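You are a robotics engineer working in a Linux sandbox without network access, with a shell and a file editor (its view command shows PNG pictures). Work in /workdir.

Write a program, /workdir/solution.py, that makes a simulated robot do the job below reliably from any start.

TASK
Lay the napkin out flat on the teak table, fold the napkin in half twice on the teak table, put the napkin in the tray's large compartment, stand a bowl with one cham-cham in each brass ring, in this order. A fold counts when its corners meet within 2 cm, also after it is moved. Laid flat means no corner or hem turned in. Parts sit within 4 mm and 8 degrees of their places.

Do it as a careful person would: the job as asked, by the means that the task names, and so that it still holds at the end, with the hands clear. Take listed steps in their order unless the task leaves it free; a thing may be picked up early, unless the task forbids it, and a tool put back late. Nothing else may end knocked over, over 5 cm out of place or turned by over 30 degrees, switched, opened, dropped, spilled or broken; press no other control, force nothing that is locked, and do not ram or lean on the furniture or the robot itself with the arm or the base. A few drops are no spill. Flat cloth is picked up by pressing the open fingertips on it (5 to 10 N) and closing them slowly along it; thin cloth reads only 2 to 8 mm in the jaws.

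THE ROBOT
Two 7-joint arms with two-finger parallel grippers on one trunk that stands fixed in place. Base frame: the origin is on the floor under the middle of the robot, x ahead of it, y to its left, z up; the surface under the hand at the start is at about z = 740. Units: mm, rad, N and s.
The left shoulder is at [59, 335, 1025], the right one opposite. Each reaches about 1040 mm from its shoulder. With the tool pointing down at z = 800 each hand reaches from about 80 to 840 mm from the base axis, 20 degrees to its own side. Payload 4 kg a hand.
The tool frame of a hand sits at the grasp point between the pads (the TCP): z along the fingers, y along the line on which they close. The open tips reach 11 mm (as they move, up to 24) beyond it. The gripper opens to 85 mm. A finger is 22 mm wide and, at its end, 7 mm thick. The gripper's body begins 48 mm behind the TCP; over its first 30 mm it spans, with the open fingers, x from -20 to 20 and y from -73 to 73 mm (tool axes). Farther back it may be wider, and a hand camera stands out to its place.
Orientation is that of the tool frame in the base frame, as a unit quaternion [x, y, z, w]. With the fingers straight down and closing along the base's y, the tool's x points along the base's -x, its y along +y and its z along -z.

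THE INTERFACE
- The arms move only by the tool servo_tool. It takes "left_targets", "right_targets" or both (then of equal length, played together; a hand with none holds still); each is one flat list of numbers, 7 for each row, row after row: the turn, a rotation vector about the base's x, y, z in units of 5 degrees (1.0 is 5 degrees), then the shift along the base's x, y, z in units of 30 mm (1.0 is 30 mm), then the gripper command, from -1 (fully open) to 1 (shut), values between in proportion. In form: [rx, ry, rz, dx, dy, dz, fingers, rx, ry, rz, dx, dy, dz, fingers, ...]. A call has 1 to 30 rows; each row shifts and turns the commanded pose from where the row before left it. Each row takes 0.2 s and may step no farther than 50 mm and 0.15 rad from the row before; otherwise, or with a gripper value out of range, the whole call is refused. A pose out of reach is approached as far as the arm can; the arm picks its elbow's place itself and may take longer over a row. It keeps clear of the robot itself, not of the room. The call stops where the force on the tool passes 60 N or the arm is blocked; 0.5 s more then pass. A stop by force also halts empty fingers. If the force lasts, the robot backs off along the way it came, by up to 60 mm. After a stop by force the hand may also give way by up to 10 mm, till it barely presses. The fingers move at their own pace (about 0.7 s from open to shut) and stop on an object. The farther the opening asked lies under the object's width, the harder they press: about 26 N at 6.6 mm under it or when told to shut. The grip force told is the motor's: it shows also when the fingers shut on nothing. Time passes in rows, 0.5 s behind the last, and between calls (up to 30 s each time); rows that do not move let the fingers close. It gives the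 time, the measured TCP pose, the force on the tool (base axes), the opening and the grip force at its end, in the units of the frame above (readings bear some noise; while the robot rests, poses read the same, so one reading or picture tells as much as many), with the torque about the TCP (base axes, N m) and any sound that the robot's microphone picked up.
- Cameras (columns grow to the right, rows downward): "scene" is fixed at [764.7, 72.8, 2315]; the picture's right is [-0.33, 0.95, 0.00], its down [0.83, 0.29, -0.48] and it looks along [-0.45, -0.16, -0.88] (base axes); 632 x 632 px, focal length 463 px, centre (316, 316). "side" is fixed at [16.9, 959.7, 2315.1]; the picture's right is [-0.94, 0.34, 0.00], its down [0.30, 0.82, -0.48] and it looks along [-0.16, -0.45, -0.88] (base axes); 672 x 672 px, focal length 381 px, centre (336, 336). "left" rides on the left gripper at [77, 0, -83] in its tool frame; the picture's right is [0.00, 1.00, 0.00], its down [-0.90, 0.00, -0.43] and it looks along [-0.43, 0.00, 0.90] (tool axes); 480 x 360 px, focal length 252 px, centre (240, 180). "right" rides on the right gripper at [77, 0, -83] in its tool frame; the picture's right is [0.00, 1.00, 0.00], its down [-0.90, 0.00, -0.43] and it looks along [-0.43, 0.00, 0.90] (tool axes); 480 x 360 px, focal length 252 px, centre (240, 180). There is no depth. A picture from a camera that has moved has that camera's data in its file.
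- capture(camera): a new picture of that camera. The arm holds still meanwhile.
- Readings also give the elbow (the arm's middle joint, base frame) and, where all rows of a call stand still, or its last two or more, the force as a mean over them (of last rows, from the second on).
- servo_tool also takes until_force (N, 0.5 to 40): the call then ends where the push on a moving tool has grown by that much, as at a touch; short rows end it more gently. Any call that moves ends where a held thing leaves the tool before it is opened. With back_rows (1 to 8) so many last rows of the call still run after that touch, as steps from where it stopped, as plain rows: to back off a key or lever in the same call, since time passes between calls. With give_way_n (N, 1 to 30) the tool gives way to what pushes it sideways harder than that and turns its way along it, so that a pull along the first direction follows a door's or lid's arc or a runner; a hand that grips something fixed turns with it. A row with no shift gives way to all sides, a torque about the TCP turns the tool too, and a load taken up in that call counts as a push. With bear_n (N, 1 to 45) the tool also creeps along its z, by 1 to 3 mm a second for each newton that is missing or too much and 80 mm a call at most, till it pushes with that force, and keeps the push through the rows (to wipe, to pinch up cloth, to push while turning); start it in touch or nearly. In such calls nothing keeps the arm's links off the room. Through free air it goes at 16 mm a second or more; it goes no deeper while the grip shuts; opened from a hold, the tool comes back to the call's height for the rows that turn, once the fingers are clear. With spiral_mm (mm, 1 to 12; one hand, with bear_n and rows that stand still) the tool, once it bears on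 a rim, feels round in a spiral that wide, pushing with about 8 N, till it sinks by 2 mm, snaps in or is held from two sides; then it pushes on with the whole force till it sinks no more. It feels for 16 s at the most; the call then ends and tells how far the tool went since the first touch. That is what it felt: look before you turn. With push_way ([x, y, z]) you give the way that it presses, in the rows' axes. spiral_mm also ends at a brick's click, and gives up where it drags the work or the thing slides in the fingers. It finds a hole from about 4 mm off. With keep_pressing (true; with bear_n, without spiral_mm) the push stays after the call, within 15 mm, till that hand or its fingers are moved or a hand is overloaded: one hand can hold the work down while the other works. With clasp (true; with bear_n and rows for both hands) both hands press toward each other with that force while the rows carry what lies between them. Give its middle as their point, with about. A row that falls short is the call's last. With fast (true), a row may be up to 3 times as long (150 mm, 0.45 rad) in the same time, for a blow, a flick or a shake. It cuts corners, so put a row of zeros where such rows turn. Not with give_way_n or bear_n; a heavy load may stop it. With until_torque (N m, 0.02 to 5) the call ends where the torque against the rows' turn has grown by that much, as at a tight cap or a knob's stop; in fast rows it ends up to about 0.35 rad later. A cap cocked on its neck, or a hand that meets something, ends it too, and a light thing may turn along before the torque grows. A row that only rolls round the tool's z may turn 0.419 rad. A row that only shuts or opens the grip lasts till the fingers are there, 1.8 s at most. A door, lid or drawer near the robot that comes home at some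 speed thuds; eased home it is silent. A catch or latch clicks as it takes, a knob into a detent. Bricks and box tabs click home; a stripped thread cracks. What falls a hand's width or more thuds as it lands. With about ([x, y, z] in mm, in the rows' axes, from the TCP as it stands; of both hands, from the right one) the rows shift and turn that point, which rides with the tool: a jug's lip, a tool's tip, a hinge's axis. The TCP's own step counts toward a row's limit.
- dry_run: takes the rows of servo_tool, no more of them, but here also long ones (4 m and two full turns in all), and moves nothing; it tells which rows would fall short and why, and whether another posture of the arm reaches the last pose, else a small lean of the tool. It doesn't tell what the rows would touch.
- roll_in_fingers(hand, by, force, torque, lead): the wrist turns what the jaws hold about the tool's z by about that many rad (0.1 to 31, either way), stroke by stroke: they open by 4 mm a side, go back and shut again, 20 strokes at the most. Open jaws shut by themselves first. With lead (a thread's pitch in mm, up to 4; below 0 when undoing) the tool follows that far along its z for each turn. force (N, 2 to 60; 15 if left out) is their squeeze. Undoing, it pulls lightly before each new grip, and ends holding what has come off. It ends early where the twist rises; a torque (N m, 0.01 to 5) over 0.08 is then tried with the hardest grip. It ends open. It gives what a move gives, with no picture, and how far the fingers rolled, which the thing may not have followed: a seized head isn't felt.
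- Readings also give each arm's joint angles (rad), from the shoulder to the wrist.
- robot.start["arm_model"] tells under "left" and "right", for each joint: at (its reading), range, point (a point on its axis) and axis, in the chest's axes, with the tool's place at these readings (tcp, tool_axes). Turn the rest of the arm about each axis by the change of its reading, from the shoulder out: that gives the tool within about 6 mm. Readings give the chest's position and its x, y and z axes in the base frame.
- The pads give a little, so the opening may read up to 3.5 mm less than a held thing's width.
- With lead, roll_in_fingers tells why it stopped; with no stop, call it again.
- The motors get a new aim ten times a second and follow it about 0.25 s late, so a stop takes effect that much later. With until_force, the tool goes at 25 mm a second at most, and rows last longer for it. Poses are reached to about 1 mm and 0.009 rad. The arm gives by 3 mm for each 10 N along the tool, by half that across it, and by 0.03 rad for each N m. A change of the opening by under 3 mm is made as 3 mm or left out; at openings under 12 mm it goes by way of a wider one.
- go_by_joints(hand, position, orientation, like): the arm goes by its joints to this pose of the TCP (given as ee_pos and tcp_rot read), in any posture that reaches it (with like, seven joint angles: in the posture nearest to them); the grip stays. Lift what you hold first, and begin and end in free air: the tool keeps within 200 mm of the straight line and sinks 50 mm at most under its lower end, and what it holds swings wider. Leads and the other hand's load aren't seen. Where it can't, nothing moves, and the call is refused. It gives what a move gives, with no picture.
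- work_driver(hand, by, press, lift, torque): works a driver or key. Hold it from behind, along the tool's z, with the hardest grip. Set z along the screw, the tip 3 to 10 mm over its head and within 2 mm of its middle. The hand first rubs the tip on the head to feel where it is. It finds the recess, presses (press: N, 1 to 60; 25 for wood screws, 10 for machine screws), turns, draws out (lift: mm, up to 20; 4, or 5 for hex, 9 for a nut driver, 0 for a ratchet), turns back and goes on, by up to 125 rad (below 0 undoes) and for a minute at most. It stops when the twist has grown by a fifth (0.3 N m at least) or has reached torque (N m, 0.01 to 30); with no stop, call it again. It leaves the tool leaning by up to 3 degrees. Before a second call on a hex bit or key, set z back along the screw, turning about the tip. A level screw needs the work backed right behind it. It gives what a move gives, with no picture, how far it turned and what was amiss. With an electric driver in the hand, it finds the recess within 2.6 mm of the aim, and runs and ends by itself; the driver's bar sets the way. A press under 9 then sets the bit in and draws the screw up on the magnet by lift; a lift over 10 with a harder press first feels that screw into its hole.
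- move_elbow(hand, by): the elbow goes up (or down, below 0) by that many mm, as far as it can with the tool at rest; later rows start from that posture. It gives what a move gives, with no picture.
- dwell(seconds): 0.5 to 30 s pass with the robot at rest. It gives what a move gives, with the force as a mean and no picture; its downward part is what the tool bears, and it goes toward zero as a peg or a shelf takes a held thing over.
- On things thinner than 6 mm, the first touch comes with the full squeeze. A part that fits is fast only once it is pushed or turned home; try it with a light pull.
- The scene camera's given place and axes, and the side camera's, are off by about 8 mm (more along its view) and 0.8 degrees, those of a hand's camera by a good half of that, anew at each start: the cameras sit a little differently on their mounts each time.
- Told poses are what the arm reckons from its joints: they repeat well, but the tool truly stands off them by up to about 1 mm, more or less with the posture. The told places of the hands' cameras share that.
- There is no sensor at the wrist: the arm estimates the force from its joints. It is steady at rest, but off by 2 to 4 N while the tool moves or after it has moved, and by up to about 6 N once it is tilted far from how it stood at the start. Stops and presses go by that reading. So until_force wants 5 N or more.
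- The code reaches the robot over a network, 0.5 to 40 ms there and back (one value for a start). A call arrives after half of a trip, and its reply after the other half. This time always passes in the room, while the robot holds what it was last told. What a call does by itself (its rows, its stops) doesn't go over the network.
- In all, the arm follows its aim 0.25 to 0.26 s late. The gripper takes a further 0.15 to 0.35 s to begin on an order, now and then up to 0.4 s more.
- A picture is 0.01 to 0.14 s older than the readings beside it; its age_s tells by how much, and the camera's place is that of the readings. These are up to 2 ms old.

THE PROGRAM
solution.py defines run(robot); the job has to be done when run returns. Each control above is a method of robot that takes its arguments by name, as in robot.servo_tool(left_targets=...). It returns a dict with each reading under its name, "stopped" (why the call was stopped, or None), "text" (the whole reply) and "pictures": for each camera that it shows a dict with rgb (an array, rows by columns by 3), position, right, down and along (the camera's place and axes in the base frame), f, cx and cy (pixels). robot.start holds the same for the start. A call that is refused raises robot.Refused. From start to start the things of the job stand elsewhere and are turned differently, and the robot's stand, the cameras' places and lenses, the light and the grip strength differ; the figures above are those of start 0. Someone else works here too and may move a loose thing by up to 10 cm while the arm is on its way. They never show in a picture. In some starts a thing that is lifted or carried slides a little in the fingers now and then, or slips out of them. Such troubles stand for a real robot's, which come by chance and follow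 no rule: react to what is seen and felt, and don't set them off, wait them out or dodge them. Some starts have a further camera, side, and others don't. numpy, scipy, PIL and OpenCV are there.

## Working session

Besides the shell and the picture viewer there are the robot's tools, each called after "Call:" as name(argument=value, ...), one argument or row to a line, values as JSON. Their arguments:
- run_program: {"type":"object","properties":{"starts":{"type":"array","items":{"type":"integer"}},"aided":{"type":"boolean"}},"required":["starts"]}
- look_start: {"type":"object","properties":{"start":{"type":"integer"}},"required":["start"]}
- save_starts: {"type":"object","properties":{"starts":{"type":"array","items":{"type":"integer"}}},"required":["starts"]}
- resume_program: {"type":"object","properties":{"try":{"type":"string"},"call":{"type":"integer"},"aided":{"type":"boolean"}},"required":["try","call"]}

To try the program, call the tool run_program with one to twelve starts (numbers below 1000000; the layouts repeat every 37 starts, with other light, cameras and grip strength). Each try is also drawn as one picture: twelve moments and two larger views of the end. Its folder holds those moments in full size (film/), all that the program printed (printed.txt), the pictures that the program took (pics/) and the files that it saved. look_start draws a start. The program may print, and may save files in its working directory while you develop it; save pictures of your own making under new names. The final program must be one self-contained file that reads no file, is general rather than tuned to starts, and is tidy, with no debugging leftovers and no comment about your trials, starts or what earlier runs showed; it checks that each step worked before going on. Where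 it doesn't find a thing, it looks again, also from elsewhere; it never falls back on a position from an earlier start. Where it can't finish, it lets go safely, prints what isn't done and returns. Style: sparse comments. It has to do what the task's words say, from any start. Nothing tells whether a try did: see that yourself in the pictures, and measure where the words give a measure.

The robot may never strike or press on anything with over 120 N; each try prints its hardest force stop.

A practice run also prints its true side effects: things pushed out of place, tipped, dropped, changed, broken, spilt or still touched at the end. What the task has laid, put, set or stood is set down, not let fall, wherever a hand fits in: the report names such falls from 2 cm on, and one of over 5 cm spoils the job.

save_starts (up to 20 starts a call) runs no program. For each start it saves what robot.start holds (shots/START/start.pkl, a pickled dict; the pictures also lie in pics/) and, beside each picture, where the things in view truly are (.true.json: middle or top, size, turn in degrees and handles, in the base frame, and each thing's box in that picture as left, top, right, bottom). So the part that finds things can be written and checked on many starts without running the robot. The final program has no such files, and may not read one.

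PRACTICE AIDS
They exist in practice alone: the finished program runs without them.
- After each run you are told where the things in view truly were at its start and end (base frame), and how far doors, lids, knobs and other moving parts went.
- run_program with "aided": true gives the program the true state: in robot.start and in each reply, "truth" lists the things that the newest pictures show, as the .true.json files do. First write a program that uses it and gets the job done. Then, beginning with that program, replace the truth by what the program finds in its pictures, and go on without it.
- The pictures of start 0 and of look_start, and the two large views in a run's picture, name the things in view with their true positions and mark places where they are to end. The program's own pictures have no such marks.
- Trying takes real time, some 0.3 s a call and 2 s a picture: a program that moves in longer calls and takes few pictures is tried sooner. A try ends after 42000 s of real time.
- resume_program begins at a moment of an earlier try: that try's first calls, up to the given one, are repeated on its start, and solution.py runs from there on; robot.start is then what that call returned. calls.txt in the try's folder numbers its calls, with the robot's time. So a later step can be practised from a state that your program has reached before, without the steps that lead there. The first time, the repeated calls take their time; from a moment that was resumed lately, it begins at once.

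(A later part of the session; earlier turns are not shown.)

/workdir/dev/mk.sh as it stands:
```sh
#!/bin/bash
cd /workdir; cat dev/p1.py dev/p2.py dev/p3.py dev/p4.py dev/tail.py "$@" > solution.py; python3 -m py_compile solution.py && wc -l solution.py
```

```bash
cd /workdir && cat dev/p1.py
```

```text
"""Lay out and fold the napkin, put it in the tray, and serve two bowls of cham-cham."""
import contextlib
import itertools

import cv2
import numpy as np
from scipy import ndimage
from scipy.optimize import minimize
from scipy.spatial.transform import Rotation

TABLE, TABLE_SIZE = 740.0, np.array([580.0, 955.0])
NAPKIN, FIRST_STRIPE = 310.0, 31.0
TRAY_FLOOR, TRAY_RIM, TRAY_SIZE = TABLE + 4, TABLE + 18, (310.0, 210.0)
RING_TOP, RING_INNER, RING_OUTER = TABLE + 8, 36.0, 41.0
BOWL_RADIUS, BOWL_HEIGHT = 37.5, 28.0
PLATE_RADIUS, PLATE_RIM, PLATE_FLOOR = 70.0, TABLE + 16, TABLE + 5
SWEET_LENGTH, SWEET_WIDTH, SWEET_HEIGHT = 46.0, 24.0, 20.0

HANDS = ('left', 'right')
SIDE = {'left': 1, 'right': -1}
OTHER = {'left': 'right', 'right': 'left'}
SHOULDER = {hand: np.array([59.0, 335.0 * side, 1025.0]) for hand, side in SIDE.items()}
CAMERA_AT = np.array([77.0, 0.0, -83.0])
CAMERA_AXES = np.array([[0, 1, 0], [-0.9027, 0, -0.4302], [-0.4302, 0, 0.9027]])
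UPPER_ARM, FOREARM, WRIST = 420.8, 314.4, 309.5
DOWN = Rotation.from_quat([0, 1, 0, 0])
OPEN = 85.0
CLEAR, CARRY = TABLE + 100, 38.0
CLOTH, LANE = TABLE + 1.4, 355.0
FINGER, PINCH, PRESS = 22.0, 46.0, 7.5
HANGING, HALF_HANGING, QUARTER_HANGING = 256.0, 136.0, 203.0
TRIES = 4
HANDED = -1


class Trouble(Exception):
    """A step did not work out."""


def norm(v):
    return float(np.linalg.norm(v))


def unit(v):
    return np.asarray(v, float) / (norm(v) + 1e-9)


def heading(v):
    return float(np.degrees(np.arctan2(v[1], v[0])))


def way(degrees):
    return np.array([np.cos(np.radians(degrees)), np.sin(np.radians(degrees))])


def wrapped(degrees):
    return (degrees + 180) % 360 - 180


def left_of(v):
    return np.array([-v[1], v[0]])


# ---------------------------------------------------------------- pictures

def mount_offset(picture):
    """Shift (mm) and roll (rad) of a hand camera on its mount, from the edges of the open pads."""
    edges = [((11, 44, 6), (11, 44, -23.5), (0, 1, 0), 2), ((11, 49.2, -2), (11, 49.2, -23.5), (0, -1, 0), 2),
             ((11, 45, -25.5), (11, 48.2, -25.5), (0, 0, 1), 2), ((11, 43, 8.7), (11, 44, 8.7), (0, 0, 1), 0),
             ((-11, 42.5, 4), (-11, 42.5, -20), (-1, 0, 0), 0), ((7, 42.5, 11.8), (-6, 42.5, 11.8), (0, 0, 1), 0)]
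    pairs, channels = [], []
    for (start, end, brighter, channel), side in itertools.product(edges, (1, -1)):
        line = np.linspace(start, end, 8)
        pairs.append(np.stack([line + 0.5 * np.array(brighter), line - 0.5 * np.array(brighter)]) * (1, side, 1))
        channels += [channel] * 8
    points = (np.concatenate(pairs, 1) - CAMERA_AT) @ CAMERA_AXES.T
    root = np.sqrt(picture['rgb'].astype(np.float32))

    def contrast(image, guesses, enough):
        seen = points - guesses[:, None, None, :3]
        u, v = np.moveaxis(seen[..., :2] / seen[..., 2:] * picture['f'], -1, 0)
        roll = guesses[:, 3, None, None] / 200
        where = [picture['cy'] - 0.5 + v + roll * u, picture['cx'] - 0.5 + u - roll * v, np.broadcast_to(channels, u.shape)]
        level = ndimage.map_coordinates(image, where, order=1)
        return np.tanh((level[:, 0] - level[:, 1]) / enough).mean(1)

    grid = np.mgrid[-11:12, -11:12, -18:19:2, 0:1].reshape(4, -1).T.astype(float)
    likely = -0.004 * ((grid[:, :3] / (3, 3, 6)) ** 2).sum(1)
    best = grid[np.argmax(contrast(cv2.GaussianBlur(root, (0, 0), 1.5), grid, 0.5) + likely)]
    fine = cv2.GaussianBlur(root, (0, 0), 0.8)
    best = minimize(lambda guess: -contrast(fine, guess[None], 20)[0], best, method='Nelder-Mead',
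                    options={'initial_simplex': np.vstack([best, best + np.eye(4)]), 'xatol': 0.03, 'fatol': 5e-5}).x
    return best[:3] - (0, 0, 1), best[3] / 200


class Shot:
    """A picture from a hand camera, with the mount's offset taken out."""

    def __init__(self, picture, offset, past_fingers=False):
        axes = np.array([picture['right'], picture['down'], picture['along']], float)
        self.rgb = picture['rgb'].astype(np.float32)
        self.centre = np.array(picture['position']) + offset[0] @ axes
        self.axes = Rotation.from_rotvec([0, 0, offset[1]]).as_matrix() @ axes
        self.f, self.cx, self.cy = picture['f'], picture['cx'], picture['cy']
        self.past_fingers = past_fingers

    def sample(self, points):
        """The colours at these points, and which of them are in view and clear of the open fingers."""
        seen = (points - self.centre) @ self.axes.T
        u, v = np.moveaxis(seen[..., :2] / np.maximum(seen[..., 2:], 1) * self.f, -1, 0)
        inside = (abs(u) < self.cx - 2) & (abs(v) < self.cy - 2)
        clear = (v < 25 + 0.5 * np.maximum(abs(u) - 135, 0)) | ((abs(u) < 64) & (v < 130)) | self.past_fingers
        colours = cv2.remap(self.rgb, (u + self.cx - 0.5).astype(np.float32), (v + self.cy - 0.5).astype(np.float32),
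                            cv2.INTER_CUBIC)
        return np.maximum(colours, 0), inside & clear


class Plan:
    """The level z seen from straight above, put together from shots. Rows run along x, columns along y."""

    def __init__(self, shots, z, centre, half, scale):
        size = np.broadcast_to(2 * np.asarray(half) / scale, 2).astype(int)
        self.shots, self.scale, self.origin = shots, scale, np.asarray(centre[:2], float) - half
        self.xy = self.origin + scale * np.moveaxis(np.mgrid[:size[0], :size[1]], 0, -1)
        points = np.dstack([self.xy, np.full(size, z)])
        self.rgb, best = np.zeros((*size, 3), np.float32), np.zeros(size)
        for shot in shots:
            colours, clear = shot.sample(points)
            shared = clear & (best > 0)
            pale = shared & np.all([rgb.min(-1) > 0.5 * rgb.max(-1) + 10 for rgb in (colours, self.rgb)], 0)
            shared = pale if pale.sum() * scale ** 2 > 6000 else shared
            if shared.sum() > 500:
                colours *= np.median((self.rgb[shared] + 4) / (colours[shared] + 4), 0)
            steepness = clear * (shot.centre[2] - z) / np.linalg.norm(points - shot.centre, axis=-1)
            self.rgb[steepness > best] = colours[steepness > best]
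            best = np.maximum(best, steepness)
        self.seen = best > 0
        level = np.log(self.blur(self.rgb, 1.0) + 4)
        self.red, self.yellow, self.light = level[..., 0] - level[..., 1], level[..., 1] - level[..., 2], level[..., 1]
        self.woody = np.minimum(self.red, self.yellow)
        self.teal = self.seen & (self.red < -0.3)
        self.cream = np.clip((self.yellow - self.red) / 0.2, 0, 1.2) * (self.red < 0.36) * ~self.teal
        self.brass = self.seen * np.clip((self.yellow - np.maximum(self.red, 0) - 0.1) / 0.3, 0, 1)

    def blur(self, image, mm):
        return cv2.GaussianBlur(image.astype(np.float32), (0, 0), mm / self.scale)

    def disc(self, mm):
        width = 2 * max(1, round(mm / self.scale)) + 1
        return cv2.getStructuringElement(cv2.MORPH_ELLIPSE, (width, width))

    def shape(self, mask, operation, mm):
        return cv2.morphologyEx(mask.astype(np.uint8), operation, self.disc(mm)) > 0

    def within(self, centre, radius):
        return np.linalg.norm(self.xy - centre, axis=-1) < radius

    def at(self, image, points):
        index = (np.asarray(points) - self.origin) / self.scale
        return ndimage.map_coordinates(image.astype(np.float32), np.moveaxis(index, -1, 0), order=1)

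    def peaks(self, score, least, apart):
        found, score = [], score.copy()
        while score.max() > least:
            index = np.unravel_index(np.argmax(score), score.shape)
            found.append(self.xy[index])
            score[self.within(self.xy[index], apart)] = least
        return found

    def ovals(self, length, width, headings=(0,), fill=None):
        """For each heading and centre, how well an oval with these half axes runs along edges and encloses the fill."""
        root = self.blur(np.sqrt(self.rgb), max(0.8, 0.7 * self.scale))
        gx, gy = (np.gradient(root, axis=axis) for axis in (0, 1))
        gain = self.shape(self.seen, cv2.MORPH_ERODE, 3 * self.scale) / ((gx ** 2 + gy ** 2).sum(-1) + 0.25)
        edges = ((gx + 1j * gy) ** 2).sum(-1) * gain
        reach = int(length / self.scale) + 6
        grid = self.scale * np.moveaxis(np.mgrid[-reach:reach + 1, -reach:reach + 1], 0, -1)
        scores = []
        for along in map(way, headings):
            level = np.linalg.norm(grid @ np.array([along / length, left_of(along) / width]).T, axis=-1)
            normal = np.gradient(level, axis=0) + 1j * np.gradient(level, axis=1) + 1e-9
            outside = (level - 1) / abs(normal)
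            band = np.exp(-0.5 * outside ** 2)
            turn = band * (normal / abs(normal)) ** 2 / band.sum()
            scores.append(correlate(edges.real, turn.real) + correlate(edges.imag, turn.imag))
            if fill is not None:
                inner, outer = outside < 0, (outside > 0) & (outside < 5)
                scores[-1] += correlate(fill, inner / inner.sum() - outer / outer.sum())
        return np.array(scores)

    def stripe(self, point, across):
        """The middle of the napkin's stripe that runs past a point, or the point itself where none shows."""
        offsets = np.arange(-28, 28, 0.25)
        band = point + offsets[:, None, None] * across + np.outer(np.arange(-9, 10), left_of(across))
        profile = np.median(self.at(self.red - self.yellow, band), 1)
        profile = (ndimage.gaussian_filter1d(profile, 10) - ndimage.gaussian_filter1d(profile, 32)) * (abs(offsets) < 20)
        return point + offsets[np.argmax(profile)] * across * (profile.max() > 0.015)

    def share(self, mask, radius):
        """For each centre, the share of a disc that the mask covers."""
        return correlate(mask & self.seen, self.disc(radius) / self.disc(radius).sum())


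def correlate(image, kernel):
    return cv2.filter2D(image.astype(np.float32), -1, kernel, borderType=cv2.BORDER_CONSTANT)


def largest(mask, weight=None):
    labels, count = ndimage.label(mask)
    if not count:
        return mask
    return labels == 1 + np.argmax(ndimage.sum(mask if weight is None else weight, labels, range(1, count + 1)))


def find_table(plan):
    """Lower and upper corner of the teak top: the box of its size that holds the most light wood."""
    wood = plan.seen & (plan.woody > 0.2)
    if wood.sum() * plan.scale ** 2 < 40000:
        return None
    wood &= plan.light > np.percentile(plan.light[wood], 70) - 0.65
    wood &= plan.woody > 0.5 * np.median(plan.woody[wood])
    score = ndimage.uniform_filter(wood - 0.3 * plan.seen, np.round(TABLE_SIZE / plan.scale).astype(int), mode='constant')
    return plan.xy[score > score.max() - 0.001].mean(0) + np.outer((-0.5, 0.5), TABLE_SIZE)


def find_tray(plan, allowed):
    """Lower and upper corner of the tray's rim. Its floor may be white with glare, so the walls have to do."""
    walls = plan.shape(plan.seen & allowed & (plan.red < -0.25), cv2.MORPH_OPEN, 1.5)
    tray = walls & largest(plan.shape(walls, cv2.MORPH_DILATE, 9))
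    if not tray.any() or abs(np.ptp(plan.xy[tray], axis=0) - TRAY_SIZE).max() > 18:
        return None
    return np.array([plan.xy[tray].min(0), plan.xy[tray].max(0)])


def find_rings(plan):
    reach = int((RING_OUTER + 6) / plan.scale)
    radius = plan.scale * np.hypot(*np.mgrid[-reach:reach + 1, -reach:reach + 1])
    ring = (radius > RING_INNER) & (radius < RING_OUTER)
    around = (abs(radius - RING_INNER + 3) < 2) | (abs(radius - RING_OUTER - 3) < 2)
    score = correlate(plan.blur(plan.brass, 0.8), ring / ring.sum() - around / around.sum())
    return plan.peaks(score, 0.25, 2 * RING_OUTER)


def find_dishes(plan, radius, allowed=True):
    """Centres of round grey or white dishes, the clearest first. An empty ring in glare is none."""
    grey = plan.share((plan.red < 0.3) & ~plan.teal & (plan.light > 3), radius - 4)
    around = plan.share(plan.brass > 0.5, 45) - 0.44 * plan.share(plan.brass > 0.5, 30)
    wood, sweet = plan.share(plan.red > 0.3, radius + 25), plan.share(plan.cream > 0.5, 18)
    return [centre for centre in plan.peaks(plan.ovals(radius, radius)[0] * (grey > 0.4) * allowed, 0.4, 1.7 * radius)
            if plan.at(grey, [centre]) > 0.6 and plan.at((around < 0.1) | (wood > 0.3) | (sweet > 0.3), [centre])]


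def find_sweets(plan, allowed=True):
    """Centre and heading of each cham-cham, the clearest first."""
    headings = np.arange(0, 180, 6)
    scores = plan.ovals(SWEET_LENGTH / 2, SWEET_WIDTH / 2, headings, plan.cream)
    best = scores.max(0) * (plan.share(plan.cream > 0.4, 8) > 0.7) * allowed
    return [(centre, headings[np.argmax([plan.at(score, [centre])[0] for score in scores])])
            for centre in plan.peaks(best, 0.85, SWEET_WIDTH - 2)]


class Corner:
    """A tip of the napkin's outline: its place, the ways its two edges leave it, and how like a true corner it is."""

    def __init__(self, index, place, ahead, back):
        self.index, self.place, self.ahead, self.back = index, place, ahead, back
        self.inward = unit(left_of(ahead) - left_of(back))
        self.angle = float(np.degrees(np.arccos(np.clip(ahead @ back, -1, 1))))
        self.square = self.pattern = 0.0

    @property
    def clean(self):
        return self.square > 0.7 and self.pattern > 0.64

    @property
    def likeness(self):
        return self.square + max(self.pattern, 0)


class Cloth:
    """The napkin as it lies in a plan."""

    def __init__(self, plan, allowed):
        self.plan = plan
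        pale = plan.seen & allowed & (plan.red > -0.2) & (plan.light > 2.6)
        pink = plan.red - plan.yellow
        stripes = pale & (pink > 0.03) & (plan.woody < 0.35)
        weight = pale & (plan.red > -0.05) & (pink > -0.3)
        pink = np.maximum(pink - plan.blur(pink * weight, 9) / (plan.blur(weight, 9) + 1e-3), 0) * weight
        stripes &= plan.blur(pink, 1.3) > 0.09
        core = largest(plan.shape(pale & (plan.woody < 0.3), cv2.MORPH_OPEN, 4), stripes)
        if (core & stripes).sum() * plan.scale ** 2 < 300:
            raise Trouble('the napkin is not in view')
        around = plan.shape(stripes & core, cv2.MORPH_DILATE, 5)
        white = np.median(plan.woody[around])
        self.mask = self.grow(around & (plan.woody < white + 0.07) & (plan.red > white - 0.1), ~pale, white)
        self.pink = plan.blur(np.minimum(pink, 0.14) * self.mask, 1.5)
        self.area = self.mask.sum() * plan.scale ** 2
        self.centre = plan.xy[self.mask].mean(0)
        self.whole = not (plan.shape(self.mask, cv2.MORPH_DILATE, 4) & ~np.pad(plan.seen[1:-1, 1:-1], 1)).any()
        self.outline = self.trace()
        self.corners = self.find_corners()

    def grow(self, seeds, barred, white):
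        """Floods from the stripes and from plain wood and tray, so that glare beside the cloth is left out."""
        plan = self.plan
        plain = (plan.woody > white + 0.23) | (plan.red < white - 0.2)
        markers = np.where(barred | plan.shape(plain, cv2.MORPH_ERODE, 2), 1, 2 * seeds)
        relief = np.dstack([250 * plan.woody + 60, 70 * np.log(plan.blur(plan.rgb[..., 2], 1) + 4) - 150, 0 * plan.woody])
        flooded = cv2.watershed(np.clip(relief, 0, 255).astype(np.uint8), markers.astype(np.int32))
        mask = plan.blur(np.select([flooded == 2, flooded < 0], [1, 0.5]), 1.2) > 0.5
        return ndimage.binary_fill_holes(largest(plan.shape(mask, cv2.MORPH_OPEN, 2), seeds))

    def trace(self):
        """The outline, counterclockwise, a point for each millimetre."""
        contour = max(cv2.findContours(self.mask.astype(np.uint8), cv2.RETR_EXTERNAL, cv2.CHAIN_APPROX_NONE)[0], key=len)
        points = self.plan.origin + self.plan.scale * contour[:, 0, ::-1]
        if cv2.contourArea(points.astype(np.float32), oriented=True) < 0:
            points = points[::-1]
        points = ndimage.gaussian_filter1d(points, 1.0, axis=0, mode='wrap')
        run = np.r_[0, np.cumsum(np.linalg.norm(np.diff(points, axis=0), axis=1))]
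        return np.column_stack([np.interp(np.arange(0, run[-1]), run, column) for column in points.T])

    def find_corners(self):
        outline = self.outline
        ahead, back = np.roll(outline, -14, 0) - outline, np.roll(outline, 14, 0) - outline
        inner = np.degrees(np.arctan2(back[:, 1], back[:, 0]) - np.arctan2(ahead[:, 1], ahead[:, 0])) % 360
        tips = list(np.flatnonzero((inner < 140) & (inner == ndimage.minimum_filter1d(inner, 25, mode='wrap'))))
        for farthest in np.argmax(outline @ way(np.arange(45, 360, 90)), 0):
            if all(norm(outline[farthest] - outline[tip]) > 40 for tip in tips):
                tips.append(farthest)
        corners = []
        for index in tips:
            arms = [np.take(outline, index + sign * np.arange(5, 26), 0, mode='wrap') for sign in (1, -1)]
            ways = [unit(arm[10:].mean(0) - arm[:11].mean(0)) for arm in arms]
            normals = np.array([left_of(w) for w in ways])
            place = np.linalg.lstsq(normals, [n @ arm.mean(0) for n, arm in zip(normals, arms)], rcond=None)[0]
            corner = Corner(index, place if norm(place - outline[index]) < 7 else outline[index], *ways)
            self.judge(corner)
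            corners.append(corner)
        return corners

    def judge(self, corner):
        """Compares the outline with a right angle, and the stripes with those of a true corner."""
        sides = np.array([way(heading(corner.inward) + turn) for turn in (-45, 45)])
        grid = np.moveaxis(np.mgrid[-13:28:2, -13:28:2], 0, -1)
        cloth, quadrant = self.plan.at(self.mask, corner.place + grid @ sides), (grid > 0).all(-1)
        weight = np.exp(-np.linalg.norm(grid, axis=-1) / 15)
        corner.square = 1 - (weight * abs(cloth - quadrant)).sum() / (weight * quadrant).sum()
        sides = np.array([way(heading(corner.inward) + turn * np.clip(corner.angle, 76, 104)) for turn in (-0.5, 0.5)])
        grid = np.moveaxis(np.mgrid[4:52:2, 4:52:2], 0, -1)
        seen = (self.plan.at(self.pink, corner.place + grid @ sides) + 1e-6 * grid[..., 0]).ravel()
        corner.pattern = max(np.corrcoef(seen, np.exp(-0.5 * ((grid - stripes) / 4) ** 2).sum(-1).ravel())[0, 1]
                             for stripes in itertools.product(FIRST_STRIPE + np.array([-4, -1, 2, 5]), repeat=2))

    def quadrangle(self):
        """The corners near right, far right, far left and near left, by lines fitted to the sides."""
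        box = cv2.boxPoints(cv2.minAreaRect(self.outline.astype(np.float32)))
        if cv2.contourArea(box, oriented=True) < 0:
            box = box[::-1]
        box = np.roll(box, -np.argmax((np.roll(box, -1, 0) - box)[:, 0] / np.linalg.norm(np.roll(box, -1, 0) - box, axis=1)), 0)
        sides = np.roll(box, -1, 0) - box
        gaps = np.array([(self.outline - start) @ left_of(unit(side)) for start, side in zip(box, sides)])
        lines = []
        for k in range(4):
            points = self.outline[np.argmin(gaps, 0) == k]
            line = cv2.fitLine(points.astype(np.float32), cv2.DIST_HUBER, 0, 0.01, 0.01).ravel()
            lines.append((left_of(line[:2]), left_of(line[:2]) @ line[2:]))
        return np.array([np.linalg.lstsq([lines[k - 1][0], lines[k][0]], [lines[k - 1][1], lines[k][1]], rcond=None)[0]
                         for k in range(4)])

    def measures(self, short, long, spare):
        """Whether the napkin fills a rectangle of this size and stands out by no more than so much."""
        sides = np.sort(cv2.minAreaRect(self.outline.astype(np.float32))[1]) - (short, long)
        return self.whole and sides.min() > -10 and sides.max() < spare and self.area > 0.92 * short * long

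    def length(self):
        return 2 * cv2.minEnclosingCircle(self.outline.astype(np.float32))[1]

    def halved(self):
        return self.measures(NAPKIN / 2, NAPKIN, 21)

    def quartered(self):
        return self.measures(NAPKIN / 2, NAPKIN / 2, 30)

    def square(self, roughly):
        """For the twice folded napkin: its corners from its old centre along the second crease and on, and the way of that crease."""
        corners = self.quadrangle()[::HANDED]
        corners = np.roll(corners, -np.argmax([unit(corners[k - 3] - corners[k]) @ roughly for k in range(4)]), 0)
        return corners, unit(corners[1:3].sum(0) - corners[::3].sum(0))

    def shortfall(self, roughly):
        """How far the layers below stand out beyond the top layer's free corner, which its crossing stripes give away."""
        corners, crease = self.square(roughly)
        sides = np.array([crease, HANDED * left_of(crease)])
        crossings = corners[2] + np.moveaxis(np.mgrid[-66:-12, -72:-12], 0, -1).reshape(-1, 2) @ sides
        guesses = []
        for turn in range(-15, 10, 3):
            ways = way(heading(crease) + HANDED * (turn + np.array([0, 90]))).T
            arms = [self.plan.at(self.pink, crossings[:, None] + np.outer(np.arange(-50, 24, 2), w)).mean(1) for w in ways]
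            score = arms[0] * arms[1]
            guesses.append((score.max(), *(crossings[np.argmax(score)] + FIRST_STRIPE * ways.sum(0))))
        beyond = (self.outline - max(guesses)[1:]) @ sides.T
        return norm([np.max(beyond[abs(beyond[:, 1 - k]) < 28, k], initial=0) for k in (0, 1)])

    def skew(self):
        corners = self.quadrangle()
        return heading(corners[1:3].sum(0) - corners[::3].sum(0))

    def tucked(self):
        """The side on which a far corner of the spread napkin is turned in, if any."""
        gaps = [np.linalg.norm(self.outline - corner, axis=1).min() for corner in self.quadrangle()[1:3]]
        if self.area > 0.98 * NAPKIN ** 2 and 11 < max(gaps) < 30:
            return 'right' if gaps[0] > gaps[1] else 'left'

    def lies_flat(self):
        tips = [min(self.corners, key=lambda tip: norm(tip.place - corner)) for corner in self.quadrangle()]
        sides = np.array([norm(tips[k].place - tips[k - 1].place) for k in range(4)])
        diagonals = [norm(tips[k].place - tips[k + 2].place) for k in range(2)]
        return (self.whole and self.area > 0.98 * NAPKIN ** 2 and abs(sides - NAPKIN - 1).max() < 15
                and np.ptp(diagonals) < 26 and all(tip.square > 0.68 and tip.pattern > 0.55 for tip in tips))
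```

```bash
cd /workdir && cat dev/p2.py dev/x29.py dev/tail.py
```

```text
# ---------------------------------------------------------------- arms

def pose(xy, z, yaw, width, lean=(0, 0)):
    """Place of the fingertips, turn about the vertical, lean of the fingers toward x and y (degrees), and opening."""
    return np.array([xy[0], xy[1], z, yaw, lean[0], lean[1], width], float)


def changed(p, shift=(0, 0), z=None, width=None):
    return pose(p[:2] + shift, p[2] if z is None else z, p[3], p[6] if width is None else width, p[4:6])


def tool_frame(p):
    turn = Rotation.from_rotvec(np.radians([p[5], -p[4], 0])) * Rotation.from_euler('z', p[3], degrees=True) * DOWN
    beyond = np.sqrt(57 ** 2 - (p[6] / 2 - 6.3) ** 2) - 32.7
    return p[:3] - beyond * turn.apply([0, 0, 1]), turn


def posture(hand, p):
    """Joint angles for a pose with the elbow up, or None where the pose is out of easy reach."""
    tcp, turn = tool_frame(p)
    fingers = turn.apply([0, 0, 1])
    wrist = tcp - WRIST * fingers - SHOULDER[hand]
    span = norm(wrist)
    if not 265 < span < 716:
        return None
    upper = np.arccos(wrist[2] / span) - np.arccos((UPPER_ARM ** 2 + span ** 2 - FOREARM ** 2) / (2 * UPPER_ARM * span))
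    elbow = np.arccos((span ** 2 - UPPER_ARM ** 2 - FOREARM ** 2) / (2 * UPPER_ARM * FOREARM))
    bend = np.arccos(np.clip(np.append(np.sin(upper + elbow) * unit(wrist[:2]), np.cos(upper + elbow)) @ fingers, -1, 1))
    if bend > np.radians(107):
        return None
    swing, roll = SIDE[hand] * np.radians([heading(wrist), p[3] - heading(wrist)])
    return np.array([-swing, upper, 0, elbow, 0, bend, np.pi - roll])


def reaches(hand, p):
    return posture(hand, p) is not None


def leaned(hand, p, along=None, most=66):
    """The pose with the least extra lean that brings it into reach."""
    along = unit(p[:2] - SHOULDER[hand][:2]) if along is None else along
    for lean in sorted(range(-most, most + 1, 2), key=abs):
        tried = pose(p, p[2], p[3], p[6], p[4:6] + lean * along)
        if reaches(hand, tried):
            return tried
    raise Trouble(f'a place is out of the {hand} hand\'s reach')


def yaws(hand, xy, yaw, period):
    """All turns of that kind that the wrist can take at this place."""
    outward = heading(np.asarray(xy[:2]) - SHOULDER[hand][:2])
    return [turn for turn in yaw % period + np.arange(-720, 720, period) if 12 < SIDE[hand] * (turn - outward) < 348]


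def nearest(values, to):
    return min(values, key=lambda value: norm(value - to))


def view(hand, at, distance, yaw):
    """An open hand whose camera has this point in the clear part of its picture, as steeply as the arm allows."""
    outward = unit(at[:2] - SHOULDER[hand][:2])
    for lean in sorted(range(-30, 67, 3), key=abs):
        p = pose((0, 0), 0, yaw, OPEN, lean * outward - 10 * way(yaw))
        tcp, turn = tool_frame(p)
        p[:3] = at - turn.apply(CAMERA_AT + distance * np.array([-0.174, 0, 0.985])) - tcp
        if reaches(hand, p):
            return p
    raise Trouble(f'the {hand} camera cannot get a place into view')


def aside(hand):
    return leaned(hand, pose((300, 620 * SIDE[hand]), 1030, 100 * SIDE[hand], OPEN))


def foremost(p):
    """How far ahead the hand's camera, fingers or wrist come."""
    tcp, turn = tool_frame(p)
    return tcp[0] + max(turn.apply([CAMERA_AT, (0, 45, 0), (0, -45, 0), (0, 0, -150), (0, 0, -WRIST)])[:, 0] + (32, 20, 20, 55, 55))


def gap_between(first, second):
    """Room between two upright hands, each taken as discs for its wrist, camera and knuckles."""
    radii = np.array([54, 42, 25, 25])
    discs = [p[:2] + np.array([(0, 0), -77 * way(p[3]), 38 * way(p[3] + 90), 38 * way(p[3] - 90)]) for p in (first, second)]
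    return (np.linalg.norm(discs[0][:, None] - discs[1], axis=-1) - radii - radii[:, None]).min()


class Arms:
    """Both arms, moved through poses. A leg maps hands to poses; it may also give a step (mm) and a least count of rows."""

    def __init__(self, robot):
        self.robot, self.reading = robot, dict(robot.start)
        self.offsets = {hand: mount_offset(robot.start['pictures'][hand]) for hand in HANDS}
        self.pose = {hand: self.measured(hand, OPEN) for hand in HANDS}
        self.drift, self.wall = {}, np.inf

    def measured(self, hand, width):
        turn, tcp = Rotation.from_quat(self.reading[hand + '_tcp_rot']), np.array(self.reading[hand + '_ee_pos'])
        fingers = turn.apply([0, 0, 1])
        p = pose((0, 0), 0, 0, width, np.degrees(np.arccos(np.clip(-fingers[2], -1, 1))) * unit(fingers[:2]))
        origin, unturned = tool_frame(p)
        yaw = np.degrees((turn * unturned.inv()).as_rotvec() @ -fingers)
        rough = heading(tcp - WRIST * fingers - SHOULDER[hand])
        rough += SIDE[hand] * (180 - np.degrees(self.reading[hand + '_joint angles'][6]))
        p[:4] = *(tcp - origin), yaw + 360 * round((rough - yaw) / 360)
        return p

    def width(self, hand):
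        return self.reading[hand + '_grip_width']

    def force(self, hand):
        return np.array(self.reading[hand + '_ft_force'])

    def look(self, hand, past_fingers=False):
        return Shot(self.robot.capture(camera=hand)['pictures'][hand], self.offsets[hand], past_fingers)

    def move(self, *legs, rest=0):
        hands = [hand for hand in HANDS if any(hand in leg for leg in legs)]
        path = [{hand: self.pose[hand] for hand in hands}]
        for leg in legs:
            start = path[-1]
            change = {hand: leg.get(hand, start[hand]) - start[hand] for hand in hands}
            shift = max(norm(tool_frame(start[hand] + change[hand])[0] - tool_frame(start[hand])[0]) for hand in hands)
            turn = max(abs(change[hand][3]) + norm(change[hand][4:6]) for hand in hands)
            count = int(np.ceil(max(leg.get('rows', 1), shift / leg.get('step', 43), turn / 8.4)))
            path += [{hand: start[hand] + change[hand] * (k + 1) / count for hand in hands} for k in range(count)]
        if any(foremost(p) > max(self.wall, foremost(path[0][hand])) for poses in path for hand, p in poses.items()):
            raise Trouble('a hand would come too near the wall')
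        path += path[-1:] * rest
        for first in range(0, len(path) - 1, 30):
            self.play(path[first:first + 31])
        self.drift.update({hand: 0.7 * (self.reading[hand + '_ee_pos'] - tool_frame(p)[0]).clip(-5, 5)
                           for hand, p in path[-1].items() if rest and p[2] > CLOTH + 20})

    def play(self, path):
        rows = {}
        for hand in path[0]:
            frames = [tool_frame(poses[hand]) for poses in path]
            frames[0] = frames[0][0] + self.drift.pop(hand, 0), frames[0][1]
            rows[hand + '_targets'] = [
                float(value) for (here, turn), (there, new_turn), poses in zip(frames, frames[1:], path[1:])
                for value in (*(new_turn * turn.inv()).as_rotvec(degrees=True) / 5, *(there - here) / 30,
                              np.clip(1 - 2 * poses[hand][6] / OPEN, -1, 1))]
        self.follow(path[-1], self.robot.servo_tool, **rows)

    def follow(self, targets, control, **arguments):
        try:
            self.reading.update(control(**arguments))
        except self.robot.Refused as refusal:
            raise Trouble(f'a move was refused: {refusal}') from None
        short = any(norm(tool_frame(p)[0] - self.reading[hand + '_ee_pos']) > 12 for hand, p in targets.items())
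        if short or self.reading['stopped'] or 'out of reach' in self.reading['text']:
            self.pose.update({hand: self.measured(hand, p[6]) for hand, p in targets.items()})
            raise Trouble(self.reading['stopped'] or 'a hand fell short')
        self.pose.update(targets)

    def route(self, start, targets):
        """Legs along straight lines, leaning where the way leaves easy reach."""
        count = 1 + int(max(norm(p[:3] - start[hand][:3]) for hand, p in targets.items()) / 130)
        return [{hand: leaned(hand, start[hand] + (p - start[hand]) * (k + 1) / count) for hand, p in targets.items()}
                for k in range(count)]

    def travel(self, targets):
        """Takes empty hands over all that is on the table. A hand with no target steps aside."""
        targets = {hand: targets.get(hand, aside(hand)) for hand in HANDS}

        def high(poses):
            return {hand: leaned(hand, changed(p, z=max(p[2], CLEAR))) for hand, p in poses.items()}

        if min(p[2] for p in self.pose.values()) < CLEAR - 1:
            self.move(high(self.pose))
        above = high(targets)
        try:
            self.move(*self.route(self.pose, above), rest=1)
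            astray = [hand for hand in HANDS if abs(self.reading[hand + '_joint angles'][2]) > 1.5]
        except Trouble:
            astray = sorted(HANDS, key=lambda hand: SIDE[hand] * (self.pose[hand][1] - above[hand][1]))
        for hand in astray:
            tcp, turn = tool_frame(above[hand])
            self.drift.pop(hand, None)
            self.follow({hand: above[hand]}, self.robot.go_by_joints, hand=hand, position=tcp.tolist(),
                        orientation=turn.as_quat().tolist(), like=posture(hand, above[hand]).tolist())
        if astray or min(p[2] for p in targets.values()) < CLEAR:
            self.move(targets, rest=2)
def true_corners(robot):
    rep = robot.r.capture(camera='scene'); D['calls'] += 1
    t = [t for t in rep.get('truth', []) if t['name'] == 'napkin']
    return np.array(t[0]['own_corners'], float) if t else np.full((4, 3), 0.0)
def told(K, what, u):
    K = K[D['order'][::HANDED]]; m = K[1:3, :2].mean(0)
    log('RESULT', what, 'max', max(meet(K)), 'u', ((K[:, :2] - m) @ u).round(), 'v', ((K[:, :2] - m) @ left_of(u) * HANDED).round(), 'z', (K[:, 2] - 740).round(), 'head', round(heading(u)))
traced(Folder, 'align')
LIMIT, SERVE = 560, False
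def trial(robot):
    last = lambda: np.array(D['truth']['napkin'][0]['own_corners'], float)
    def fold(s, grips, moves, centre, least=1.0):
        s.pinch(grips, least=least); s.folded, s.scene.napkin = True, centre
        for k, legs in enumerate(moves):
            s.arms.move(*legs)
            if len(grips) == 1 and k == 0: told(true_corners(robot), 'hang w%.1f' % s.arms.width(*grips), s.crease)
    Folder.fold = fold
    _a = Folder.attempt
    def attempt(s, step, cloth):
        name = step.__name__
        if D['t'] > LIMIT and name == 'open_up': raise Trouble('enough')
        if name == 'fold_first': D['order'] = [int(np.argmin(np.linalg.norm(last()[:, :2] - cloth.quadrangle()[i], axis=1))) for i in (2, 3, 0, 1)]; log('ORDER', D['order'])
        cloth = _a(s, step, cloth)
        if name in ('fold_second', 'align', 'smooth', 'stow'):
            told(last(), '%s short %.0f rect %s' % (name[-6:], cloth.shortfall(s.crease), np.sort(cv2.minAreaRect(cloth.outline.astype('f'))[1]).round()), cloth.square(s.crease)[1])
        return cloth
    Folder.attempt = attempt
    _fs = Folder.fold_and_stow
    def fs(s):
        if D['t'] > LIMIT: raise Trouble('enough')
        _fs(s)
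    Folder.fold_and_stow = fs
    if not SERVE: Server.serve = lambda s: None
    _run(robot)


# ======== practice only
import os, pickle, time, traceback, functools
np.set_printoptions(precision=1, suppress=True, linewidth=200)
LOG = open('log.txt', 'w', buffering=1)
RUN, START = int(os.path.basename(os.getcwd()).split('_')[0]), int(os.getcwd().split('start')[-1].split('_')[0])
D = dict(n=0, depth=0, calls=0, truth={}, step='', t=0, scene=None)
def log(*a): print(' ' * D['depth'] + ' '.join(str(x) for x in a), file=LOG)
def meet(q):
    q = np.array(q); return [round(norm(q[i] - q[j])) for i, j in ((0, 1), (1, 2), (2, 3), (3, 0), (0, 2), (1, 3))]
class Proxy:
    def __init__(s, r): s.r = r; s.start = r.start; s.Refused = r.Refused
    def __getattr__(s, name):
        def call(**kw):
            D['calls'] += 1; rep = getattr(s.r, name)(**kw); D['t'] = rep.get('time', D['t'])
            if name == 'capture':
                h = kw['camera']; f = f"cap_{D['n']:03d}_{h}_{D['step']}.pkl"; D['n'] += 1
                pickle.dump(dict(D['arms'].reading, **rep, offsets=D['arms'].offsets), open(f, 'wb'))
                for t in rep.get('truth', []): D['truth'][t['name']] = [u for u in rep['truth'] if u['name'] == t['name']]
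                log(f"#{D['calls']}", f)
            else:
                hs = [h for h in HANDS if h + '_targets' in kw or kw.get('hand') == h]
                odd = [l[:200] for l in rep['text'].split('\n') if 'out of reach' in l or 'sound' in l or 'heard' in l]
                log(f"#{D['calls']}", name[:5], rep['time'], *(f"{h[0]} {np.array(rep[h + '_ee_pos'])} F{np.array(rep[h + '_ft_force'])} w{rep[h + '_grip_width']}/{rep[h + '_grip_force']}" for h in hs), rep['stopped'] or '', odd or '')
            return rep
        return call
def traced(cls, *names):
    for name in names:
        def wrap(f, name=name):
            @functools.wraps(f)
            def g(s, *a, **k):
                if name in ('spread', 'toss', 'fold_first', 'fold_second', 'stow', 'smooth', 'serve') and D['scene']:
                    save = dict(offsets=D['arms'].offsets, pose=D['arms'].pose, **{x: getattr(D['scene'], x) for x in ('table', 'tray', 'plate', 'bowls', 'napkin')})
                    pickle.dump(save, open(f"state_{D['calls']}_{name}.pkl", 'wb'))
                log('>', name, *[x for x in a if isinstance(x, (str, int, float, dict, np.ndarray)) and 'Corner' not in str(x)]); D['depth'] += 1; old = D['step']; D['step'] = name
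                try: r = f(s, *a, **k)
                except Trouble as e: log('TROUBLE', e); D['last'] = name + '!'; raise
                finally: D['depth'] -= 1; D['step'] = old
                T = D['truth']
                if name == 'look_at_napkin':
                    log('= cloth', r.centre, 'area %.3f' % (r.area / NAPKIN ** 2), r.whole, 'flat', r.lies_flat(), 'rect', np.sort(cv2.minAreaRect(r.outline.astype('f'))[1]), 'quad', r.quadrangle().round().astype(int).tolist(), [(k.place.round().astype(int).tolist(), round(float(k.square), 2), round(float(k.pattern), 2)) for k in r.corners])
                    if 'napkin' in T: t = T['napkin'][0]; log('= TRUE', np.array(t['own_corners']).astype(int).tolist(), t['lies_open'], t['top_z'], 'meet', meet(t['own_corners']))
                    D['looks'] = D.get('looks', 0) + 1
                    pickle.dump(dict(rgb=r.plan.rgb.astype('u1'), origin=r.plan.origin, outline=r.outline, corners=[(k.place, k.square, k.pattern) for k in r.corners], truth=T.get('napkin'), after=D.get('last', '') + D.get('tag', '')), open(f"cloth_{D['looks']:02d}.pkl", 'wb'))
                elif name == 'survey':
                    log('= table', s.table.ravel(), 'tray', s.tray.ravel(), 'plate', s.plate, 'bowls', *s.bowls, 'napkin', s.napkin)
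                    log('= TRUE', {n: [t['centre'][:2] for t in T.get(n, [])] for n in ('teal tray', 'sweets plate', 'steel katori bowl')})
                elif name == 'find_bowl': log('= bowl', s.scene.bowls[a[1]], r, 'rings', *s.rings, 'TRUE', [t['centre'] for t in T.get('steel katori bowl', [])])
                elif r is not None and name != 'lay_flat': log('=', r)
                if name in ('spread', 'pull_apart', 'toss', 'fold_first', 'fold_second', 'stow', 'smooth'): D['last'] = name + (' '.join(map(str, a[1:])) if name == 'spread' else '')
                return r
            return g
        setattr(cls, name, wrap(getattr(cls, name)))
traced(Scene, 'survey', 'look_at_napkin')
traced(Server, 'find_bowl', 'find_loose_sweet', 'fill', 'move_bowl', 'find_places', 'stand', 'serve', 'push_plate', 'put_back')
traced(Folder, 'centred', 'pinch', 'pull_apart', 'spread', 'toss', 'let_go', 'fold_first', 'fold_second', 'stow', 'smooth')
_arms, _scene = Arms.__init__, Scene.__init__
def _a(s, robot): D['arms'] = s; _arms(s, robot)
def _s(s, arms): D['scene'] = s; _scene(s, arms)
Arms.__init__, Scene.__init__ = _a, _s
_run = run
def run(robot):
    t = time.time()
    try: globals().get('trial', _run)(Proxy(robot))
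    except Exception as e: log(traceback.format_exc()); print('EXC', repr(e))
    log('real', round(time.time() - t))
```

```bash
cd /workdir && dev/mk.sh dev/x29.py && python3 -c "
for l in (0,2,3,7,10,13,21,22,23,16,25,31): print(l,666+l)"; ls runs | tail -5
```

```text
1590 solution.py
0 666
2 668
3 669
7 673
10 676
13 679
21 687
22 688
23 689
16 682
25 691
31 697
071_start657
072_start609
073_start618
074_start615
075_start618
```

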